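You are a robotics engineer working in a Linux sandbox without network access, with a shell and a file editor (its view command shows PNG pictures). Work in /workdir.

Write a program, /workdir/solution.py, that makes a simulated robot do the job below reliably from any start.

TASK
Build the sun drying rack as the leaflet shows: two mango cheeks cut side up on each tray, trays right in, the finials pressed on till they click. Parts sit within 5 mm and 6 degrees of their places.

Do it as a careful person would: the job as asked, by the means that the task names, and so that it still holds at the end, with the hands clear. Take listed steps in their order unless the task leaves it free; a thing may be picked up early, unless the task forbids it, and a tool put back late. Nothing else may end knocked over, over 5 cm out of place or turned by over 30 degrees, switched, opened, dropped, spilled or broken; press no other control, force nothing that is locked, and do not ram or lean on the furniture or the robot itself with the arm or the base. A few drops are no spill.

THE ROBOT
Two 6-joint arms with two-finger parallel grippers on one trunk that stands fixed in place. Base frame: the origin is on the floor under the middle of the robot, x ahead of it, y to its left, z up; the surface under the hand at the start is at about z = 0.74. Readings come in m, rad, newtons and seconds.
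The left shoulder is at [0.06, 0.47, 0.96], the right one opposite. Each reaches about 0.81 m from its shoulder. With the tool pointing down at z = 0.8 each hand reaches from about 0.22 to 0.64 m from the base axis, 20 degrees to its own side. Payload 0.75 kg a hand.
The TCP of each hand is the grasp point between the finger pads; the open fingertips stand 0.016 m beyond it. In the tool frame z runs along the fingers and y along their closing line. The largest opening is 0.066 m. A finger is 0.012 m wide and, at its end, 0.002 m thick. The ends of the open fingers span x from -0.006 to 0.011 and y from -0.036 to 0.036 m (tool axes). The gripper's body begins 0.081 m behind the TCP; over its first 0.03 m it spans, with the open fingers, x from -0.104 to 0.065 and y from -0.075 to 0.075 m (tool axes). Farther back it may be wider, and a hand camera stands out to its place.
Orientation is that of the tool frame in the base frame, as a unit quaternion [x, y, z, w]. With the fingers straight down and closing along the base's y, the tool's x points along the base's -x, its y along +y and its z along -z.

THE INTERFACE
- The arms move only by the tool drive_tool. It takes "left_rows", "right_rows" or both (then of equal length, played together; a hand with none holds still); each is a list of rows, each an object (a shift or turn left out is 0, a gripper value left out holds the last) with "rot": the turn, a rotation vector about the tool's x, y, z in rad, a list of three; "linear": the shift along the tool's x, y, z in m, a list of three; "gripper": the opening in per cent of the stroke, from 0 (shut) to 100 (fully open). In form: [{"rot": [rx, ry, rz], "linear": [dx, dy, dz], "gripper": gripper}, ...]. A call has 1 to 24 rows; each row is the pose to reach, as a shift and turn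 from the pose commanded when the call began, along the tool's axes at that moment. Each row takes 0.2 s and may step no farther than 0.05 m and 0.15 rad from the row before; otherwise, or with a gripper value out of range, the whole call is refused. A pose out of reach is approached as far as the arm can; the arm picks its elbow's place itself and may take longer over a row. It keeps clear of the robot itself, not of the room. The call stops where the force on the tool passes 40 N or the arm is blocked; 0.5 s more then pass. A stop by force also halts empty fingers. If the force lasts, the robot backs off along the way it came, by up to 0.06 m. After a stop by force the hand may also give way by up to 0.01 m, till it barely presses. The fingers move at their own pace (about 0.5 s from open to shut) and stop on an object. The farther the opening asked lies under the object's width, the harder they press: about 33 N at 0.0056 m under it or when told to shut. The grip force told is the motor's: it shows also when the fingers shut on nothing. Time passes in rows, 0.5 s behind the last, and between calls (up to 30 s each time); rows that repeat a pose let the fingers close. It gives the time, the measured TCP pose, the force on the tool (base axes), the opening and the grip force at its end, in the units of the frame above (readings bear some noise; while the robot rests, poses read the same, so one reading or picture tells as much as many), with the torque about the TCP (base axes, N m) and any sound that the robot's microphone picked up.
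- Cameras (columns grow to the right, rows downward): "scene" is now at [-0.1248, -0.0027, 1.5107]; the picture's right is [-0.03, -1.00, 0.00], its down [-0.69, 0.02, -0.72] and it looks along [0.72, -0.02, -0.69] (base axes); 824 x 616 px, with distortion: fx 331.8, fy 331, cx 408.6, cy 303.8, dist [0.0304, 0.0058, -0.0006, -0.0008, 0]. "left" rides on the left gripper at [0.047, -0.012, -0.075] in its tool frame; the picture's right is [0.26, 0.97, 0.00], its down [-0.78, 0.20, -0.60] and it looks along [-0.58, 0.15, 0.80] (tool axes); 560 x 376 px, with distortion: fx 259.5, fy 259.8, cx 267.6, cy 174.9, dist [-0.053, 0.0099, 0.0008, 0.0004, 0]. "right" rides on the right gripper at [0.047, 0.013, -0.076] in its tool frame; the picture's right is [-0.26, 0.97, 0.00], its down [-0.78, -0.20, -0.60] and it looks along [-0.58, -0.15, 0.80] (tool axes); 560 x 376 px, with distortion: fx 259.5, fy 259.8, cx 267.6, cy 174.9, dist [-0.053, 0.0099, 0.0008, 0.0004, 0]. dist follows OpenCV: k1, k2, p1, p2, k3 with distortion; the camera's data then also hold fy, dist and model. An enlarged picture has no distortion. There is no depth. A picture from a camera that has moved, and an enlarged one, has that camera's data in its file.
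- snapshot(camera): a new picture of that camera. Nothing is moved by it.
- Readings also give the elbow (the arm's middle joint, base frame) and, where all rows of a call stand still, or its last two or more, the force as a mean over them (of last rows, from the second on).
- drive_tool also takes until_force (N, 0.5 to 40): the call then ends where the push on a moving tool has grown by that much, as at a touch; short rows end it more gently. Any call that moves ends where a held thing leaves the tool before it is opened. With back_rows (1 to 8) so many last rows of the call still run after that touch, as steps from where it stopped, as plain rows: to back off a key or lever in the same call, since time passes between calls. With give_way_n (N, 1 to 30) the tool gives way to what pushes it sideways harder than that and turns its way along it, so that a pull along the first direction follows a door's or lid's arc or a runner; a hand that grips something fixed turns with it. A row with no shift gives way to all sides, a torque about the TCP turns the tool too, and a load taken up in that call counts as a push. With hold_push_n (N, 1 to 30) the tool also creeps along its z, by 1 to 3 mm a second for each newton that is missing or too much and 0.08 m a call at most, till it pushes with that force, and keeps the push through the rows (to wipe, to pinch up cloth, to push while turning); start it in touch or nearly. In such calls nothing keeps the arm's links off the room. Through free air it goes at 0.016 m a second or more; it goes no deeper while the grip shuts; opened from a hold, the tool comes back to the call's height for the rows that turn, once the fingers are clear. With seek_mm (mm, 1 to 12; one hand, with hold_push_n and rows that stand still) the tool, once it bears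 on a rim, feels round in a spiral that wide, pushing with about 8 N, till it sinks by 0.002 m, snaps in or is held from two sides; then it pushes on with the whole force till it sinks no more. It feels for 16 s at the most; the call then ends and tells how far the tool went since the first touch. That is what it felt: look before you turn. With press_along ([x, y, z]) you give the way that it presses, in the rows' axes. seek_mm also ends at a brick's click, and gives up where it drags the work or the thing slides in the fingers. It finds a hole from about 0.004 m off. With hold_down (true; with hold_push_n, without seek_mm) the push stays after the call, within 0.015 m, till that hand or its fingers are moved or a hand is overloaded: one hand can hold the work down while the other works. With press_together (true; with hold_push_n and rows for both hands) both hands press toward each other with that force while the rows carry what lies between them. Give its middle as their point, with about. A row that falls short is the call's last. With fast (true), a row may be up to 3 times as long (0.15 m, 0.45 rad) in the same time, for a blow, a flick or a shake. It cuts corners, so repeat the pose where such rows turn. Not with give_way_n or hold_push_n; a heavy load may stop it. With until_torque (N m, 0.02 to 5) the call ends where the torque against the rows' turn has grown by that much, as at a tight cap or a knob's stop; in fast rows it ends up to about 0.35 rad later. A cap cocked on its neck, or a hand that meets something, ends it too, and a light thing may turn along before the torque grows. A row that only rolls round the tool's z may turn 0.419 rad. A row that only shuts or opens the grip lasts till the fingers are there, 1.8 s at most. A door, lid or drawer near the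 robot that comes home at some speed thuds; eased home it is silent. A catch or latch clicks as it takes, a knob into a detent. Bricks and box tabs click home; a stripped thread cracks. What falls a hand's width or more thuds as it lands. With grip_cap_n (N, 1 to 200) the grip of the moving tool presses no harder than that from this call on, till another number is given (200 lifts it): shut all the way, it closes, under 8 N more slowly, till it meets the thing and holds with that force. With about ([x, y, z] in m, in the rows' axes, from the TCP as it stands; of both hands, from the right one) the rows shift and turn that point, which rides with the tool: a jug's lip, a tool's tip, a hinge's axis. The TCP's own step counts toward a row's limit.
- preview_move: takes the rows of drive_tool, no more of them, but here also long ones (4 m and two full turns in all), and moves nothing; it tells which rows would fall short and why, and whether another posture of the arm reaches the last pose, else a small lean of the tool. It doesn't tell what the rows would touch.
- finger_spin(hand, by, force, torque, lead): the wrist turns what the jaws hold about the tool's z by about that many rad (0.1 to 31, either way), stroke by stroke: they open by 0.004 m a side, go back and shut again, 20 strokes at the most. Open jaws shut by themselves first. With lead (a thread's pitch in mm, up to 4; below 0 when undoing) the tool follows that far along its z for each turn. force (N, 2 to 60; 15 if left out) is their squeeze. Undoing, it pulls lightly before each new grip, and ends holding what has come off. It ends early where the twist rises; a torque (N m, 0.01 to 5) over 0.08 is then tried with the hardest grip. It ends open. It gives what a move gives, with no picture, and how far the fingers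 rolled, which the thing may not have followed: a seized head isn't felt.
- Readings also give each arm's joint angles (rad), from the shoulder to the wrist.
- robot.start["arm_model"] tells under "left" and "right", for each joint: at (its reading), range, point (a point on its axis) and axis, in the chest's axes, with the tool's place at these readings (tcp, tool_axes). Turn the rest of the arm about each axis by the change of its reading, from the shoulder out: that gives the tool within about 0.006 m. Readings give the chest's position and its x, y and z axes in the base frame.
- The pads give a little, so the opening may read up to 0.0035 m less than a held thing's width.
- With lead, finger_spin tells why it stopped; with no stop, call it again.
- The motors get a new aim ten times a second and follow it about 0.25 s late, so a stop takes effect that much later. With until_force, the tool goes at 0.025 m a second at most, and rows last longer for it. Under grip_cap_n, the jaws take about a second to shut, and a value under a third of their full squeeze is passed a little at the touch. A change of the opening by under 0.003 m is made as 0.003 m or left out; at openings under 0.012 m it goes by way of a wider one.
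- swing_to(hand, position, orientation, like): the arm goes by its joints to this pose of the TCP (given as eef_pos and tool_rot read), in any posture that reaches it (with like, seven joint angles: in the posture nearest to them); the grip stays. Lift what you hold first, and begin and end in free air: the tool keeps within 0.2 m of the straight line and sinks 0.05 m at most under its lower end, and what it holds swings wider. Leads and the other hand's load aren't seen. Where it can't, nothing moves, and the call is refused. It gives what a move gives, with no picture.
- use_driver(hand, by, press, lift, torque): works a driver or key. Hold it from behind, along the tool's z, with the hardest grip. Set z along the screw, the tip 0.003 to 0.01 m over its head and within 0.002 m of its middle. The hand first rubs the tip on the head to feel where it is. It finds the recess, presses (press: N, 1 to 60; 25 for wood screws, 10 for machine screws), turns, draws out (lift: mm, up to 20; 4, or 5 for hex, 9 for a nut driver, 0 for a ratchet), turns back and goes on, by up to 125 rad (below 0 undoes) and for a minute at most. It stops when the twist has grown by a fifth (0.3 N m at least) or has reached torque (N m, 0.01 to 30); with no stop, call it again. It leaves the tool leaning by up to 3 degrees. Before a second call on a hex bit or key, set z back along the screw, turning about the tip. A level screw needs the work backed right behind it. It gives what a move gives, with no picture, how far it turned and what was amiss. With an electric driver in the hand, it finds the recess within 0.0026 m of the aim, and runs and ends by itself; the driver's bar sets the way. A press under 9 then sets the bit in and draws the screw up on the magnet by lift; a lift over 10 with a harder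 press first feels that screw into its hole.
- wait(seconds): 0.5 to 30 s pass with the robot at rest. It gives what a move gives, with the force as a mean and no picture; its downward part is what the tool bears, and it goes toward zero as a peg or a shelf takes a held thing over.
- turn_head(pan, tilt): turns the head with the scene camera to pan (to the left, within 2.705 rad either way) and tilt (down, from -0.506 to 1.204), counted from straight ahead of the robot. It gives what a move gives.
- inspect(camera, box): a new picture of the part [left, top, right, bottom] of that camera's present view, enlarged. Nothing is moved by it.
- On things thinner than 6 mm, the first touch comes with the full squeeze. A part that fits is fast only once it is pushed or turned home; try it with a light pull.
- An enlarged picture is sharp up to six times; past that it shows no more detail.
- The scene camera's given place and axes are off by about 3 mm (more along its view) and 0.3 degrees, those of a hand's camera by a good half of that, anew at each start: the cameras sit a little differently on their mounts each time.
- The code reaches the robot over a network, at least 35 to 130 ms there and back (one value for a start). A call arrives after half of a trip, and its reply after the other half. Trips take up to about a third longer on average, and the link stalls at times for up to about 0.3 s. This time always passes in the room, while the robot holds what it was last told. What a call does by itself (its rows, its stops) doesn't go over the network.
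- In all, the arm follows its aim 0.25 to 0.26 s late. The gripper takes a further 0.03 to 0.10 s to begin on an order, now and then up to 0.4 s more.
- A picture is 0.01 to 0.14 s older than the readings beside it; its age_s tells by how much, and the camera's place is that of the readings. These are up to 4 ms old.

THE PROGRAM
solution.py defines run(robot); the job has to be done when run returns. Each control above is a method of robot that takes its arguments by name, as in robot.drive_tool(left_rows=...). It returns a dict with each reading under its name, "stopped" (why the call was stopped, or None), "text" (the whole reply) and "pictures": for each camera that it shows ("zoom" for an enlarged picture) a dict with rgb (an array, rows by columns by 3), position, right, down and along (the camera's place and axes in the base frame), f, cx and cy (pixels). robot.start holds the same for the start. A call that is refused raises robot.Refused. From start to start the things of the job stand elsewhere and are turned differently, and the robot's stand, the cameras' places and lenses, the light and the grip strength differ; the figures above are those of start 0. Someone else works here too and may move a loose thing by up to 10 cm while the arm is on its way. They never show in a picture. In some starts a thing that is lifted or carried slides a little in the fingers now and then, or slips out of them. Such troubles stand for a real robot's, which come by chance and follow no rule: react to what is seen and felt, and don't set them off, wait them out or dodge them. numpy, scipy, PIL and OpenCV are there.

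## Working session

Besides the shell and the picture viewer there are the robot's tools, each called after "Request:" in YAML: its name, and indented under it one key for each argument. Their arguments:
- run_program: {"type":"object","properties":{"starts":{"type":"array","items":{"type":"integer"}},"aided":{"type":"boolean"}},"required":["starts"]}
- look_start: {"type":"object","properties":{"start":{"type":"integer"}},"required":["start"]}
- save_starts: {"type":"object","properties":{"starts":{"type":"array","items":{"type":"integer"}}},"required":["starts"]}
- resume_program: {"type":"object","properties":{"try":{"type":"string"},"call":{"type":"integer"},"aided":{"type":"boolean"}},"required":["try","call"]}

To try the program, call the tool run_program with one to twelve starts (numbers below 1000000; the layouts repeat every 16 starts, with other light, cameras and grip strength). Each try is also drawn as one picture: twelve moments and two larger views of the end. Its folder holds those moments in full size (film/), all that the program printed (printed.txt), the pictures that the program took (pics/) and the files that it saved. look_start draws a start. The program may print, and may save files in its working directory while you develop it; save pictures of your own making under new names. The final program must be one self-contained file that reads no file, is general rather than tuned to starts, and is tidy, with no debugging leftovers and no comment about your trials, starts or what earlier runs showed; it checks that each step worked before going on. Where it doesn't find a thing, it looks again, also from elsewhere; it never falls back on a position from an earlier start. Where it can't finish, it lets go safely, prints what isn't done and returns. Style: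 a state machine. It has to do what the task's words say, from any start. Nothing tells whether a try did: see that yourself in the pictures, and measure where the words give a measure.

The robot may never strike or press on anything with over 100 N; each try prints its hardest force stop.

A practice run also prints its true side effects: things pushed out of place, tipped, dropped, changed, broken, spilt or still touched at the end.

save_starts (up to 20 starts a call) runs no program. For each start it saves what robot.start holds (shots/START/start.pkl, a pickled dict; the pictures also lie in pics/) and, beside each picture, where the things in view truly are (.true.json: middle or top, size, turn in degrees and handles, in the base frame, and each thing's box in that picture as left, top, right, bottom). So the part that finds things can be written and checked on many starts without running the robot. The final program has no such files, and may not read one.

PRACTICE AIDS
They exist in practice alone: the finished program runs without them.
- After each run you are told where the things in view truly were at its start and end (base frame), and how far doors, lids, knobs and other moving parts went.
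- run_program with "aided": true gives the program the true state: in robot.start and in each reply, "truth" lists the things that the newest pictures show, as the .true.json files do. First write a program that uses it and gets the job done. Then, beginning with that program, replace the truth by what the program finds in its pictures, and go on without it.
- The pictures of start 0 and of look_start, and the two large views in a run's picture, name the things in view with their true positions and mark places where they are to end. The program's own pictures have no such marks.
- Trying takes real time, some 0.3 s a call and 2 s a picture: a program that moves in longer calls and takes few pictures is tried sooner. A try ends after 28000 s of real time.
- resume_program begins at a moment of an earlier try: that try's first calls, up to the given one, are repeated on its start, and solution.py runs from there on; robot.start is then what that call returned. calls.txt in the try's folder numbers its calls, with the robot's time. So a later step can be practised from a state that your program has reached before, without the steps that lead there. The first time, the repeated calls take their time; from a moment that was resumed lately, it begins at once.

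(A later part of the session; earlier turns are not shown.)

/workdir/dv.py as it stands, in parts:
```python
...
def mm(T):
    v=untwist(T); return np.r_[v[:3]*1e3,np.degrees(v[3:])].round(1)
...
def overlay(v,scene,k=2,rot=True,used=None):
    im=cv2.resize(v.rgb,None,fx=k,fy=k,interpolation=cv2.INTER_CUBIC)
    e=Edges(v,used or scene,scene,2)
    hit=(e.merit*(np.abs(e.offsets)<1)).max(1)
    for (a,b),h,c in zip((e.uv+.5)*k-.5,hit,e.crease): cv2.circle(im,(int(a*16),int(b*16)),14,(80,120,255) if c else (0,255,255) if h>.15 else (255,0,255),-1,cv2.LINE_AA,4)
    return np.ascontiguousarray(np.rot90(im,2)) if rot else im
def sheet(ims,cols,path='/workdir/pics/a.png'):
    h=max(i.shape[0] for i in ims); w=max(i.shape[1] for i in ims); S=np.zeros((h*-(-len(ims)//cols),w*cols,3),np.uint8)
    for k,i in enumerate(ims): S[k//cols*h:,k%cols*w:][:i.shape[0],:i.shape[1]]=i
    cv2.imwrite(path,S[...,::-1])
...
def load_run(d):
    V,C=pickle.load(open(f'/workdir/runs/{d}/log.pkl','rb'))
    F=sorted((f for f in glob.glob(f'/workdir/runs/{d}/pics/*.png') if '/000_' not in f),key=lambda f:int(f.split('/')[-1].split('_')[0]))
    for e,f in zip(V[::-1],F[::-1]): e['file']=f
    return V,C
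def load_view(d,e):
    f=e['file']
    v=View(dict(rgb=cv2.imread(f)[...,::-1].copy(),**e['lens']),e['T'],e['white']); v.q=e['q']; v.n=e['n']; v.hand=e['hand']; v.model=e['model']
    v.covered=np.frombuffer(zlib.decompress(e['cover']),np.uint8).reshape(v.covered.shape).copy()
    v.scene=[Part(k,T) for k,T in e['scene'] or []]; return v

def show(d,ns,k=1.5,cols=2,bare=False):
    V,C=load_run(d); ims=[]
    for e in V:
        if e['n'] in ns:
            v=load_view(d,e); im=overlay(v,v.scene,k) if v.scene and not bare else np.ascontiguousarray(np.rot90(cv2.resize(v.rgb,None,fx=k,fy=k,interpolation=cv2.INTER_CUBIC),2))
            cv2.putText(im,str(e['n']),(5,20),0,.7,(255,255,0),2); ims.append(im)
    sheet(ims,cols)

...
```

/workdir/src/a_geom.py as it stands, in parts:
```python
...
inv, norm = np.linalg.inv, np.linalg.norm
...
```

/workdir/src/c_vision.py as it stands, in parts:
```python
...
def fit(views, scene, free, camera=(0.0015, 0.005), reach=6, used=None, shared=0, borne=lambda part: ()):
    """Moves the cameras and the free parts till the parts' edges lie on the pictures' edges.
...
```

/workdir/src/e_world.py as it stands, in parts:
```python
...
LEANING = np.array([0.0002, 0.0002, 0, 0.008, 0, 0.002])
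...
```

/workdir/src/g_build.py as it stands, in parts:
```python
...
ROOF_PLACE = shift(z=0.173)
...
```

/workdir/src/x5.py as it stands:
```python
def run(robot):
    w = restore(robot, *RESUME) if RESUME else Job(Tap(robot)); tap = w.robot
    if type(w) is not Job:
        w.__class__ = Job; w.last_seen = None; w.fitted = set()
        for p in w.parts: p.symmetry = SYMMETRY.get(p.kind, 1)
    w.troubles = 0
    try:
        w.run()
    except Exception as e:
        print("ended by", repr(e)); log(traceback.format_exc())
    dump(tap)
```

```bash
cd /workdir; grep -v "^pick\|at grasp\|closed\|recheck\|lowered" runs/018_start12/log.txt | cut -c1-190 | sed -n '9,150p'
```

```text
== checkpoint 503 bring_tray t 714.8 29
  bare 511 4012 179 0
  measure 514 21 1.0 moved [0.3 -0.4 0.0 | -0.0 -0.4 -0.3]
  put [0.6 -0.1 0.0 | -0.0 -0.0 0.2]
== checkpoint 522 move_aside t 741.5 54
  bare 531 625 625 0
  measure 533 42 1.0 moved [-0.5 0.0 1.0 | -0.0 0.8 0.1]
  put [-0.5 -0.9 0.0 | 0.0 0.0 1.1]
== checkpoint 538 lay_cheek t 768.7 80
   fits [(43, np.float64(0.81)), (43, np.float64(0.93))]
  measure 550 43 0.93 moved [-2.5 0.6 -2.1 | 0.4 2.2 0.2]
   fits [(55, np.float64(0.84)), (55, np.float64(0.85))]
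  put [1.3 0.5 0.0 | -0.0 0.0 -0.4]
== checkpoint 557 lay_cheek t 776.3 105
  measure 568 42 0.91 moved [-0.9 -0.2 0.3 | -0.1 0.8 -0.0]
   fits [(55, np.float64(0.83)), (55, np.float64(0.87))]
  put [0.4 0.3 0.0 | 0.0 0.0 -1.5]
== checkpoint 573 slide_in t 828.9 129
  measure 587 159 0.94 moved [0.9 -0.0 0.6 | 0.2 0.5 -0.5] base [-0.0 0.9 0.0 | 0.0 0.0 -0.1]
  measure 593 91 0.89 moved [-1.2 -0.4 -0.5 | -0.2 0.2 0.0]
  align [-0.7 -0.9 -0.9 | -0.1 0.2 -0.1] ['[-0.8 65.2 10.1 | -0.0 -0.2 0.2]', '[0.1 -64.9 10.3 | 0.5 -0.1 -180.0]']
  measure 599 90 0.92 moved [-0.2 -0.2 -0.5 | -0.1 0.0 0.0]
  align [0.5 0.5 1.7 | 0.2 -0.2 0.1] ['[-0.8 65.2 10.1 | -0.1 -0.2 0.2]', '[0.2 -64.9 10.3 | 0.5 0.1 -180.0]']
  measure 605 91 0.9 moved [-0.2 -0.1 -0.2 | 0.0 0.0 0.1]
  align [-0.5 -0.9 -1.9 | -0.2 0.1 0.1] ['[-0.9 65.2 10.1 | -0.1 -0.2 0.2]', '[0.2 -64.9 10.3 | 0.5 0.1 -179.9]']
  measure 610 91 0.91 moved [-0.0 0.0 0.5 | 0.0 -0.1 0.1]
  align [0.2 -0.3 0.6 | -0.0 -0.0 -0.1] ['[-0.9 65.1 10.1 | -0.1 -0.2 0.2]', '[0.2 -64.9 10.3 | 0.5 0.1 -179.9]']
   fits [(72, np.float64(0.84)), (72, np.float64(0.79))]
  measure 613 72 0.84 moved [0.1 -0.3 -0.4 | -0.0 -0.1 -0.1]
  in -0.075 [-76.4 1.6 3.3 | 0.1 -0.0 -0.0] [-7.8, -13.7, -2.4]
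   fits [(48, np.float64(0.83)), (49, np.float64(0.84))]
  measure 616 48 0.83 moved [-0.2 0.2 -0.4 | 0.2 -0.2 0.1]
  in -0.012 [-13.1 1.9 1.9 | 0.3 -0.3 0.1] [-11.0, -14.6, -2.4]
  measure 619 61 0.89 moved [0.2 0.0 0.0 | 0.1 -0.2 -0.0]
  in 0 [-1.1 2.2 0.3 | 0.4 0.1 0.0] [-13.3, -17.1, -2.7]
  confirm 623 tray 115 0.9 [-1.0 0.7 -0.0 | 0.0 -0.0 -0.1]
== checkpoint 623 lay_roof t 879.7 196
   # 632 900.1 ['stopped in row 6 (right hand): the held thing left the tool; the commanded pose is now the measured one']
TROUBLE 632 the roof slipped out of the fingers
== checkpoint 632 recover t 900.1 212
== checkpoint 633 search t 902.0 214
  guess roof [579.4 -352.5 748.0 | 0.0 0.0 1.4] 518 [0.96]
== checkpoint 644 lay_roof t 924.6 228
   fits [(70, np.float64(0.84)), (70, np.float64(0.84))]
   fits [(211, np.float64(0.73)), (197, np.float64(0.77))]
  measure 658 211 0.73 moved [-0.4 0.0 0.3 | 0.1 -0.2 -0.3] base [0.1 1.2 0.0 | 0.0 0.0 -0.4]
   fits [(109, np.float64(0.69)), (108, np.float64(0.69))]
  measure 664 109 0.69 moved [0.0 0.1 0.5 | 0.0 0.1 0.1]
  align [-0.5 0.1 -0.3 | -0.0 0.3 -0.1] ['[-0.8 65.1 10.1 | 0.2 -0.2 0.2]', '[0.2 -65.0 10.3 | 0.5 -0.3 -179.9]']
   fits [(110, np.float64(0.71)), (110, np.float64(0.75))]
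  measure 667 110 0.71 moved [0.7 0.1 1.3 | 0.2 -1.2 -0.0]
  entered [1.1 -0.3 0.2 | 0.4 -1.5 -0.1] [13.4, 17.5, 1.0]
   fits [(113, np.float64(0.71)), (111, np.float64(0.69))]
  measure 674 113 0.71 moved [0.6 -0.1 1.0 | -0.1 -1.0 -0.1]
  align [0.1 0.2 1.0 | -0.1 -0.9 -0.0] ['[-0.8 65.1 10.1 | 0.2 -0.2 0.2]', '[0.2 -65.0 10.3 | 0.5 -0.3 -180.0]']
   fits [(118, np.float64(0.7)), (121, np.float64(0.7))]
  measure 677 118 0.7 moved [-0.1 -0.0 -0.4 | 0.0 0.2 0.0]
  entered [0.5 -0.8 -2.6 | -0.1 -0.1 -0.0] [2.1, 1.0, 2.4]
   fits [(115, np.float64(0.7)), (115, np.float64(0.69))]
  measure 681 115 0.7 moved [0.3 -0.1 0.7 | -0.0 -0.6 -0.1]
  align [0.2 -0.3 0.4 | -0.2 -0.6 0.1] ['[-0.8 65.1 10.1 | 0.1 -0.2 0.2]', '[0.3 -65.0 10.3 | -0.5 0.3 180.0]']
   fits [(116, np.float64(0.68)), (118, np.float64(0.7))]
  measure 684 116 0.68 moved [-0.2 -0.1 0.0 | 0.0 0.0 0.0]
  entered [0.2 -0.1 -1.4 | 0.3 -0.2 -0.0] [-0.9, -2.2, 2.2]
   fits [(112, np.float64(0.69)), (114, np.float64(0.7))]
  measure 691 112 0.69 moved [0.4 -0.0 0.2 | -0.0 -0.6 -0.1]
  align [0.5 0.6 0.8 | -0.3 -0.4 -0.1] ['[-0.8 65.1 10.1 | 0.1 -0.2 0.2]', '[0.3 -65.0 10.3 | -0.5 0.3 180.0]']
   fits [(113, np.float64(0.7)), (113, np.float64(0.71))]
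  measure 697 113 0.7 moved [0.2 -0.0 0.7 | -0.0 -0.4 -0.0]
  align [-0.1 -0.8 2.0 | 0.3 -0.5 0.1] ['[-0.8 65.2 10.1 | 0.2 -0.2 0.1]', '[0.3 -64.9 10.3 | -0.5 0.6 179.9]']
   fits [(114, np.float64(0.69)), (114, np.float64(0.7))]
  measure 702 114 0.69 moved [-0.1 -0.1 -0.2 | 0.0 0.0 0.0]
  align [0.2 -0.6 -0.3 | -0.1 -0.1 -0.0] ['[-0.8 65.2 10.1 | 0.2 -0.2 0.1]', '[0.3 -64.9 10.3 | -0.5 0.7 179.9]']
   fits [(118, np.float64(0.71)), (119, np.float64(0.7))]
  measure 705 118 0.71 moved [-0.5 -0.0 -0.5 | 0.1 0.5 -0.0]
  entered [0.0 -0.7 -4.2 | 0.5 0.2 -0.1] [16.3, 17.9, 0.2]
   fits [(119, np.float64(0.69)), (119, np.float64(0.69))]
  measure 711 119 0.69 moved [0.2 -0.0 -0.4 | -0.1 0.0 -0.1]
  align [0.1 -0.2 1.4 | 0.1 -0.1 -0.1] ['[-0.8 65.3 10.1 | 0.2 -0.2 0.1]', '[0.3 -64.9 10.3 | -0.5 0.2 179.9]']
   fits [(117, np.float64(0.73)), (117, np.float64(0.74))]
  measure 717 117 0.73 moved [0.2 0.1 -0.0 | 0.0 0.0 -0.0]
  align [0.5 -0.7 -0.2 | 0.3 -0.1 -0.4] ['[-0.8 65.3 10.1 | 0.2 -0.2 0.1]', '[0.3 -64.9 10.3 | -0.5 -0.1 179.9]']
   fits [(117, np.float64(0.72)), (119, np.float64(0.71))]
  measure 720 117 0.72 moved [0.1 0.0 -0.4 | 0.1 -0.3 -0.0]
  align [0.1 -0.5 -0.2 | 0.1 -0.3 -0.1] ['[-0.8 65.4 10.1 | 0.2 -0.2 0.2]', '[0.4 -64.9 10.3 | -0.5 -0.1 179.9]']
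   fits [(70, np.float64(0.73)), (70, np.float64(0.72))]
  measure 723 70 0.73 moved [0.4 0.1 -0.1 | 0.2 -0.9 -0.0]
  entered [0.7 -0.3 -2.4 | 0.3 -1.1 -0.2] [4.2, 4.0, 3.8]
   fits [(117, np.float64(0.73)), (117, np.float64(0.74))]
  measure 730 117 0.73 moved [0.2 0.1 0.5 | 0.1 -0.3 -0.0]
  align [0.4 1.4 0.8 | 0.5 -0.5 0.3] ['[-0.8 65.4 10.1 | 0.0 -0.2 0.0]', '[0.4 -64.8 10.3 | -0.5 1.4 180.0]']
   fits [(117, np.float64(0.73)), (118, np.float64(0.73))]
  measure 736 117 0.73 moved [0.0 -0.0 0.0 | 0.0 -0.1 -0.0]
  align [0.2 -0.5 0.7 | -0.3 -0.0 -0.1] ['[-0.7 65.4 10.1 | -0.0 -0.2 -0.0]', '[0.4 -64.8 10.3 | -0.5 1.0 180.0]']
   fits [(117, np.float64(0.76)), (116, np.float64(0.74))]
  measure 739 117 0.76 moved [-0.1 0.0 -0.5 | 0.1 0.1 -0.0]
  entered [0.3 0.5 1.6 | 0.9 -0.6 -0.0] [16.3, 17.0, 3.4]
   fits [(114, np.float64(0.73)), (114, np.float64(0.71))]
  measure 743 114 0.73 moved [0.2 -0.0 0.6 | -0.0 -0.4 -0.1]
  align [0.3 -0.0 0.1 | 0.1 -0.2 -0.0] ['[-0.7 65.5 10.1 | -0.1 -0.2 -0.1]', '[0.5 -64.8 10.3 | -0.5 1.1 180.0]']
   fits [(68, np.float64(0.68)), (68, np.float64(0.68))]
  measure 746 68 0.68 moved [-0.2 -0.0 -0.1 | 0.0 -0.0 -0.0]
  entered [0.5 -0.5 -4.6 | 0.3 -0.3 -0.1] [17.3, 18.6, 0.8]
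   fits [(126, np.float64(0.46)), (183, np.float64(0.65))]
  confirm 752 roof 183 0.65 [0.2 1.6 4.3 | -0.0 -3.3 -0.0]
TROUBLE 752 the roof is not in its place
== checkpoint 752 recover t 1023.6 432
TROUBLE 752 the right arm can't reach
== checkpoint 752 recover t 1023.6 432
TROUBLE 752 the right arm can't reach
== checkpoint 752 recover t 1023.6 432
TROUBLE 752 the right arm can't reach
== checkpoint 752 recover t 1023.6 432
TROUBLE 752 the right arm can't reach
== checkpoint 752 recover t 1023.6 432
TROUBLE 752 the right arm can't reach
== checkpoint 752 recover t 1023.6 432
TROUBLE 752 the right arm can't reach
Traceback (most recent call last):
  File "solution.py", line 1837, in run
    w.run()
    ~~~~~^^
  File "solution.py", line 1768, in run
    state[0](*state[1:])
    ~~~~~~~~^^^^^^^^^^^^
  File "solution.py", line 1756, in recover
    self.withdraw(arm)
    ~~~~~~~~~~~~~^^^^^
  File "solution.py", line 1639, in withdraw
    arm.slide(shift(z=0.03) @ arm.tool(), free=False)
    ~~~~~~~~~^^^^^^^^^^^^^^^^^^^^^^^^^^^^^^^^^^^^^^^^
  File "solution.py", line 751, in slide
    raise Trouble(f"the {self.hand} arm can't reach")
<run_path>.Trouble: the right arm can't reach
```

```bash
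cd /workdir && python3 -c "
from dv import *
show('018_start12',[657,658,666,667,751,752],1.1,2)"; grep -n "pick roof" runs/018_start12/log.txt
```

```text
80:pick roof right grasp [-9.5 -0.0 26.3 | 163.1 0.0 76.1]
90:pick roof right grasp [-6.9 0.0 29.4 | 0.0 130.0 0.0]
```

View /workdir/pics/a.png

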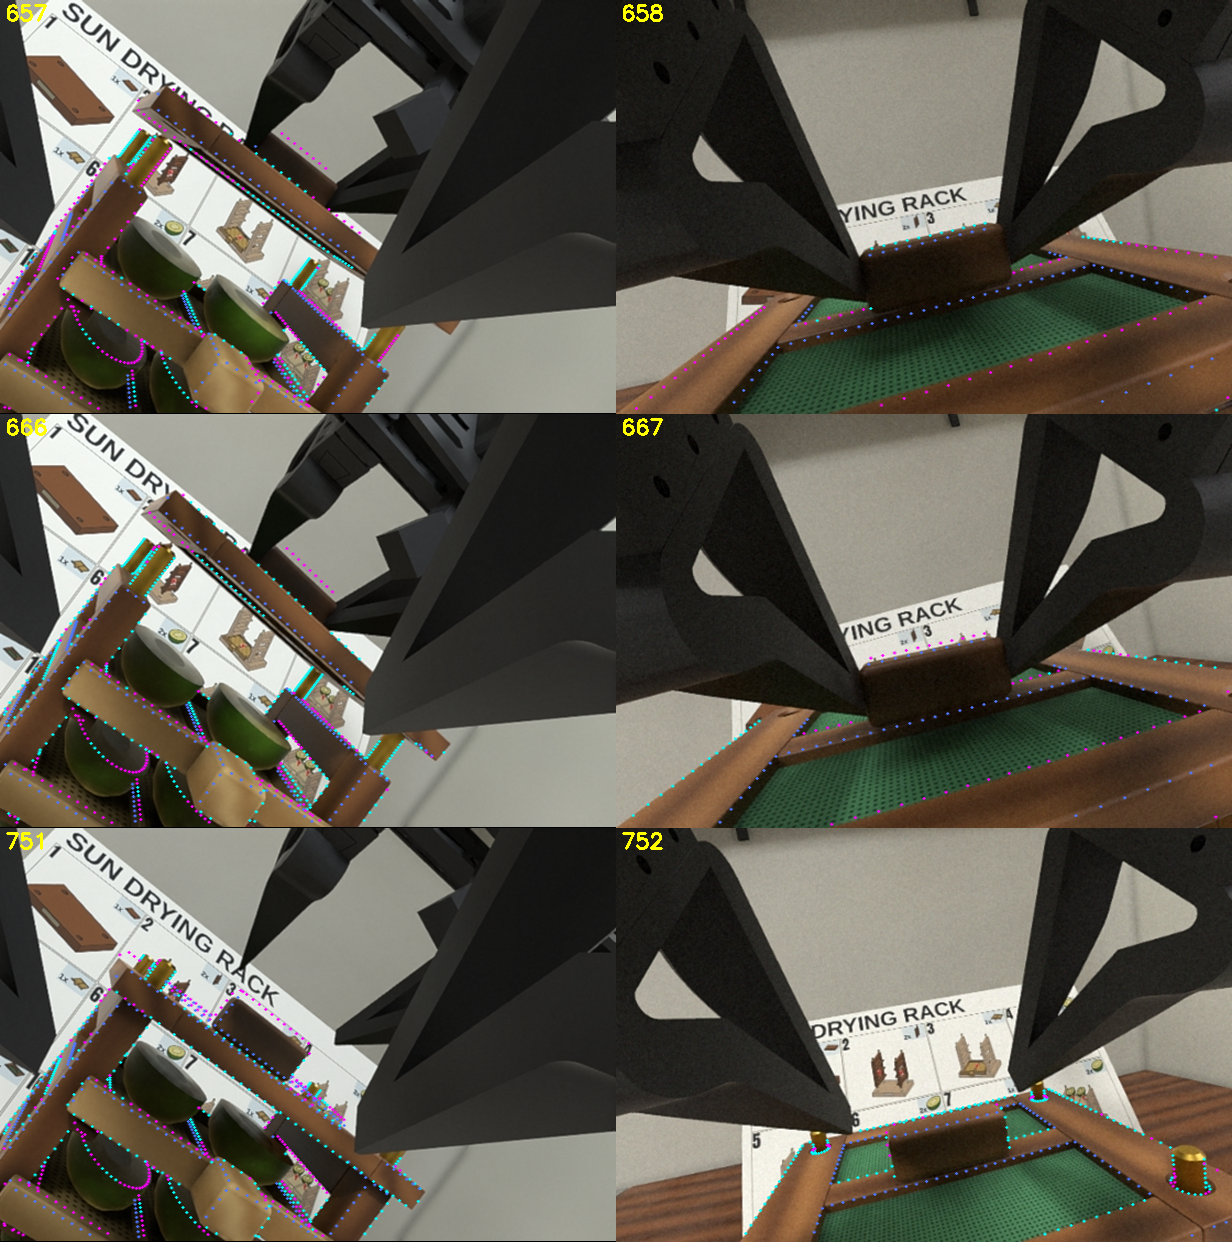

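```bash
cd /workdir && python3 - <<'E'
from dv import *
d='018_start12'; V,C=load_run(d); V={e['n']:e for e in V}
print([n for n in V if 650<n<660])
vs=[load_view(d,V[n]) for n in (751,752)]; sc=vs[0].scene; base=[p for p in sc if p.kind=='base'][0]; roof=[p for p in sc if p.kind=='roof'][0]
roof.T=base.T@ROOF_PLACE
for r in (5,3): s=fit(vs,sc,{roof:np.array([.0015,.0015,.001,.003,.003,.01])},reach=r); print(s[roof],mm(inv(base.T)@roof.T))
v0=load_view(d,V[[n for n in V if 650<n<657][0]])
sheet([overlay(vs[0],sc,1.6),overlay(v0,v0.scene,1.6)],1)
E
```

```text
[654, 657, 658]
(125, np.float64(0.5036956481885746)) [  0.5   1.  173.5  -0.1   0.1  -0.2]
(124, np.float64(0.5070391776999809)) [  0.5   1.  173.4  -0.1   0.1  -0.2]
```

View /workdir/pics/a.png

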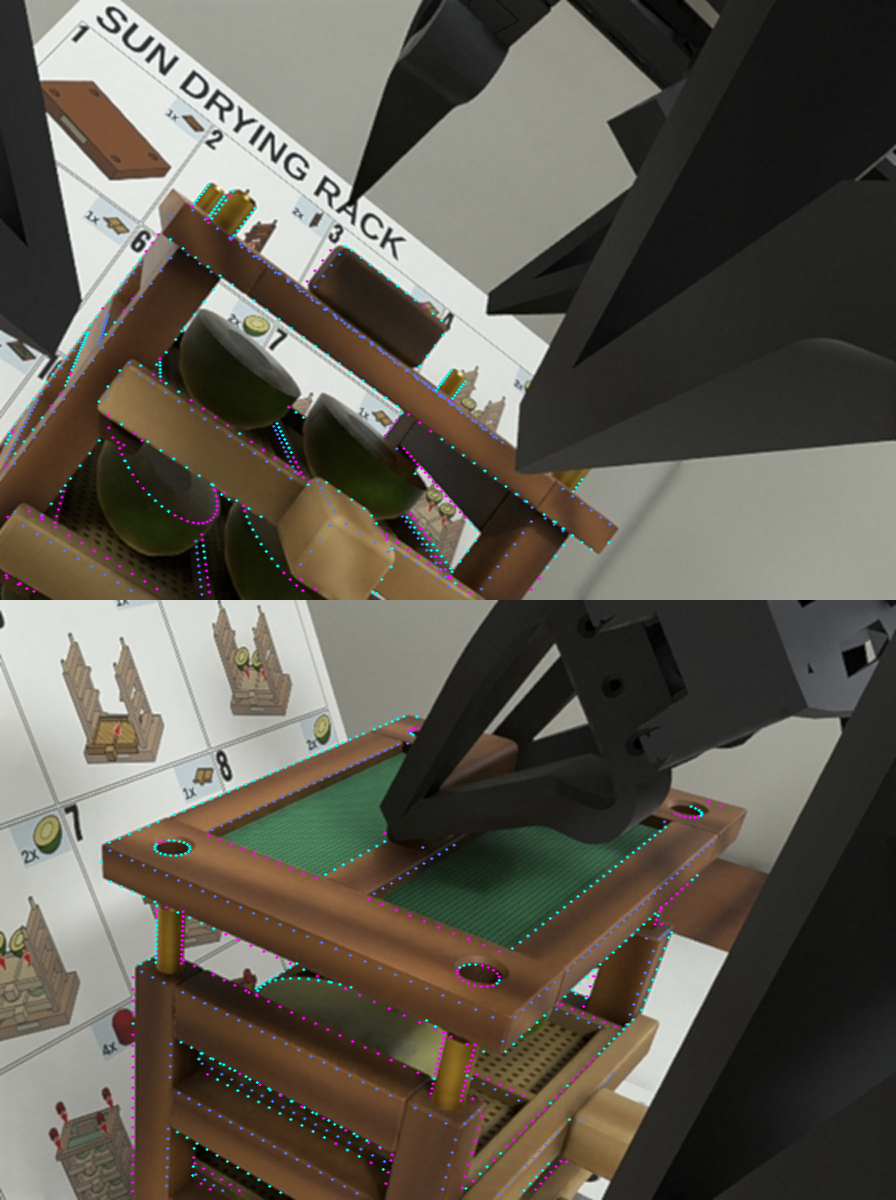

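```bash
cd /workdir && cat > t19.py <<'E'
from dv import *
d='018_start12'; V,C=load_run(d); V={e['n']:e for e in V}
v=load_view(d,V[654]); sc=v.scene; base=[p for p in sc if p.kind=='base'][0]; roof=[p for p in sc if p.kind=='roof'][0]; lad=[p for p in sc if p.kind=='ladder']
print('fit vs model',mm(inv(v.model)@v.T),'focal',v.focal)
T0=[b.T for b in sc]
for reaches,cam in (((5,),(.0015,.005)),((18,5),(.0015,.005)),((18,9,5),(.003,.01)),((30,12,5),(.003,.01)),((12,5,5),(.003,.01))):
    for b,T in zip(sc,T0): b.T=T
    v.T=v.model; t=time.time()
    for r in reaches: s=fit([v],sc,{roof:np.array([.003,.003,.003,.03,.06,.03]),**{l:LEANING for l in lad}},cam,reach=r)
    print(reaches,mm(inv(v.model)@v.T),'roof',mm(inv(base.T)@roof.T),[(p.kind[0],c,round(float(x),2)) for p,(c,x) in s.items() if c>10],round(time.time()-t,2))
sheet([overlay(v,sc,2)],1)
E
python3 t19.py
```

```text
fit vs model [-1.8 -0.7 -0.5 -0.2  0.1  0.3] focal [631.4 631.4]
(5,) [-1.6 -1.2  0.2 -0.2  0.2  0.3] roof [ -2.   -0.5 202.3  -0.8  -0.2   0.3] [('l', 148, 0.91), ('l', 16, 0.78), ('t', 23, 0.92), ('c', 21, 0.62), ('r', 100, 0.9)] 0.09
(18, 5) [-2.1 -1.6  0.4 -0.3  0.2  0.4] roof [ -2.   -0.7 202.1  -0.8  -0.3   0.3] [('l', 148, 0.92), ('l', 16, 0.78), ('t', 23, 0.88), ('c', 22, 0.63), ('r', 100, 0.9)] 0.18
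(18, 9, 5) [-2.6 -2.3  0.6 -0.4  0.3  0.4] roof [ -2.1  -0.8 202.   -0.9  -0.4   0.3] [('l', 148, 0.92), ('l', 15, 0.83), ('t', 23, 0.88), ('c', 20, 0.69), ('r', 100, 0.9)] 0.28
(30, 12, 5) [-2.6 -2.3  0.6 -0.4  0.3  0.4] roof [ -2.1  -0.9 202.   -0.9  -0.4   0.3] [('l', 148, 0.92), ('l', 15, 0.83), ('t', 23, 0.88), ('c', 20, 0.69), ('r', 100, 0.9)] 0.28
(12, 5, 5) [-2.6 -2.3  0.6 -0.4  0.3  0.4] roof [ -2.1  -0.9 202.   -0.9  -0.4   0.4] [('l', 148, 0.92), ('l', 15, 0.83), ('t', 23, 0.88), ('c', 20, 0.69), ('r', 100, 0.9)] 0.26
```

View /workdir/pics/a.png

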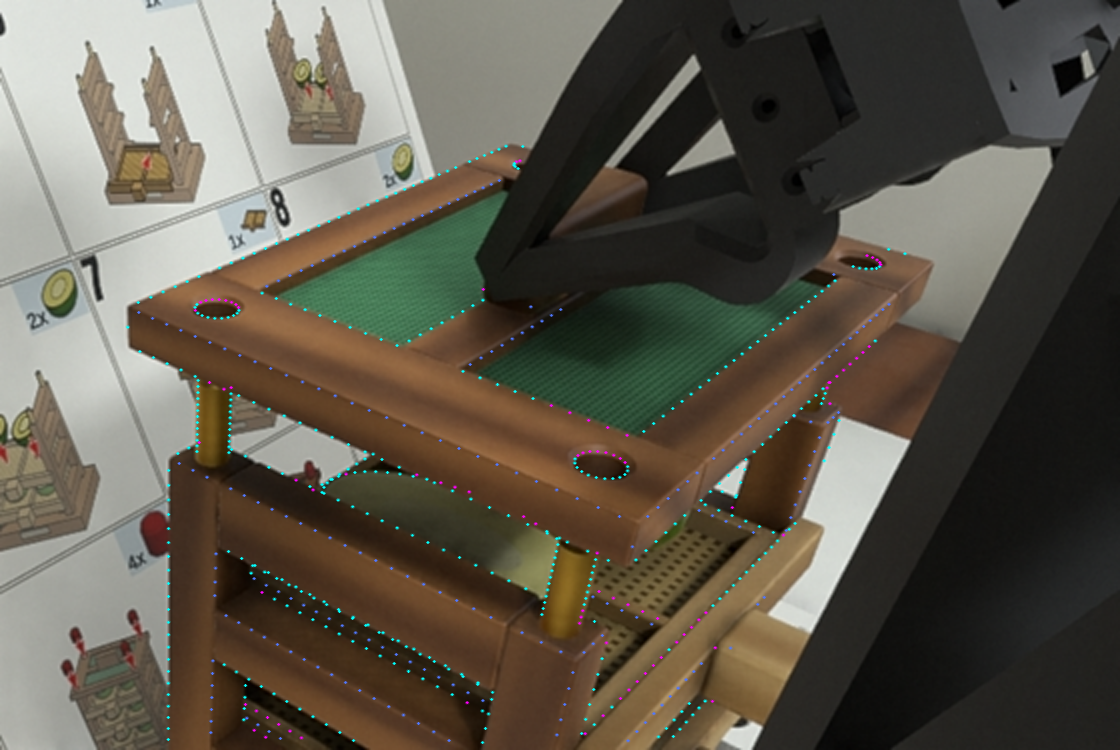

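```bash
cd /workdir && wc -l src/*.py && cat mk.sh && cat x5.py
```

```text
  145 src/a_geom.py
  139 src/b_parts.py
  266 src/c_vision.py
  230 src/d_arm.py
  407 src/e_world.py
  303 src/f_skills.py
  195 src/g_build.py
   92 src/h_job.py
   21 src/x1.py
   20 src/x2.py
   27 src/x3.py
   18 src/x4.py
   11 src/x5.py
   27 src/x6.py
   51 src/z_dev.py
 1952 total
#!/bin/bash
# mk.sh x.py [checkpoint.pkl]
cd /workdir/src; cat [a-h]_*.py z_dev.py > ../solution.py
if [ -n "$2" ]; then (cd ..; python3 -c "
import sys,zlib,base64,re
f='$2'; print('RESUME =',repr((base64.b64encode(zlib.compress(open(f,'rb').read(),9)).decode(),int(re.search(r'ck_(\d+)',f)[1]))))" >> solution.py); fi
cat "$1" >> ../solution.py; python3 -m py_compile ../solution.pycat: x5.py: No such file or directory
```

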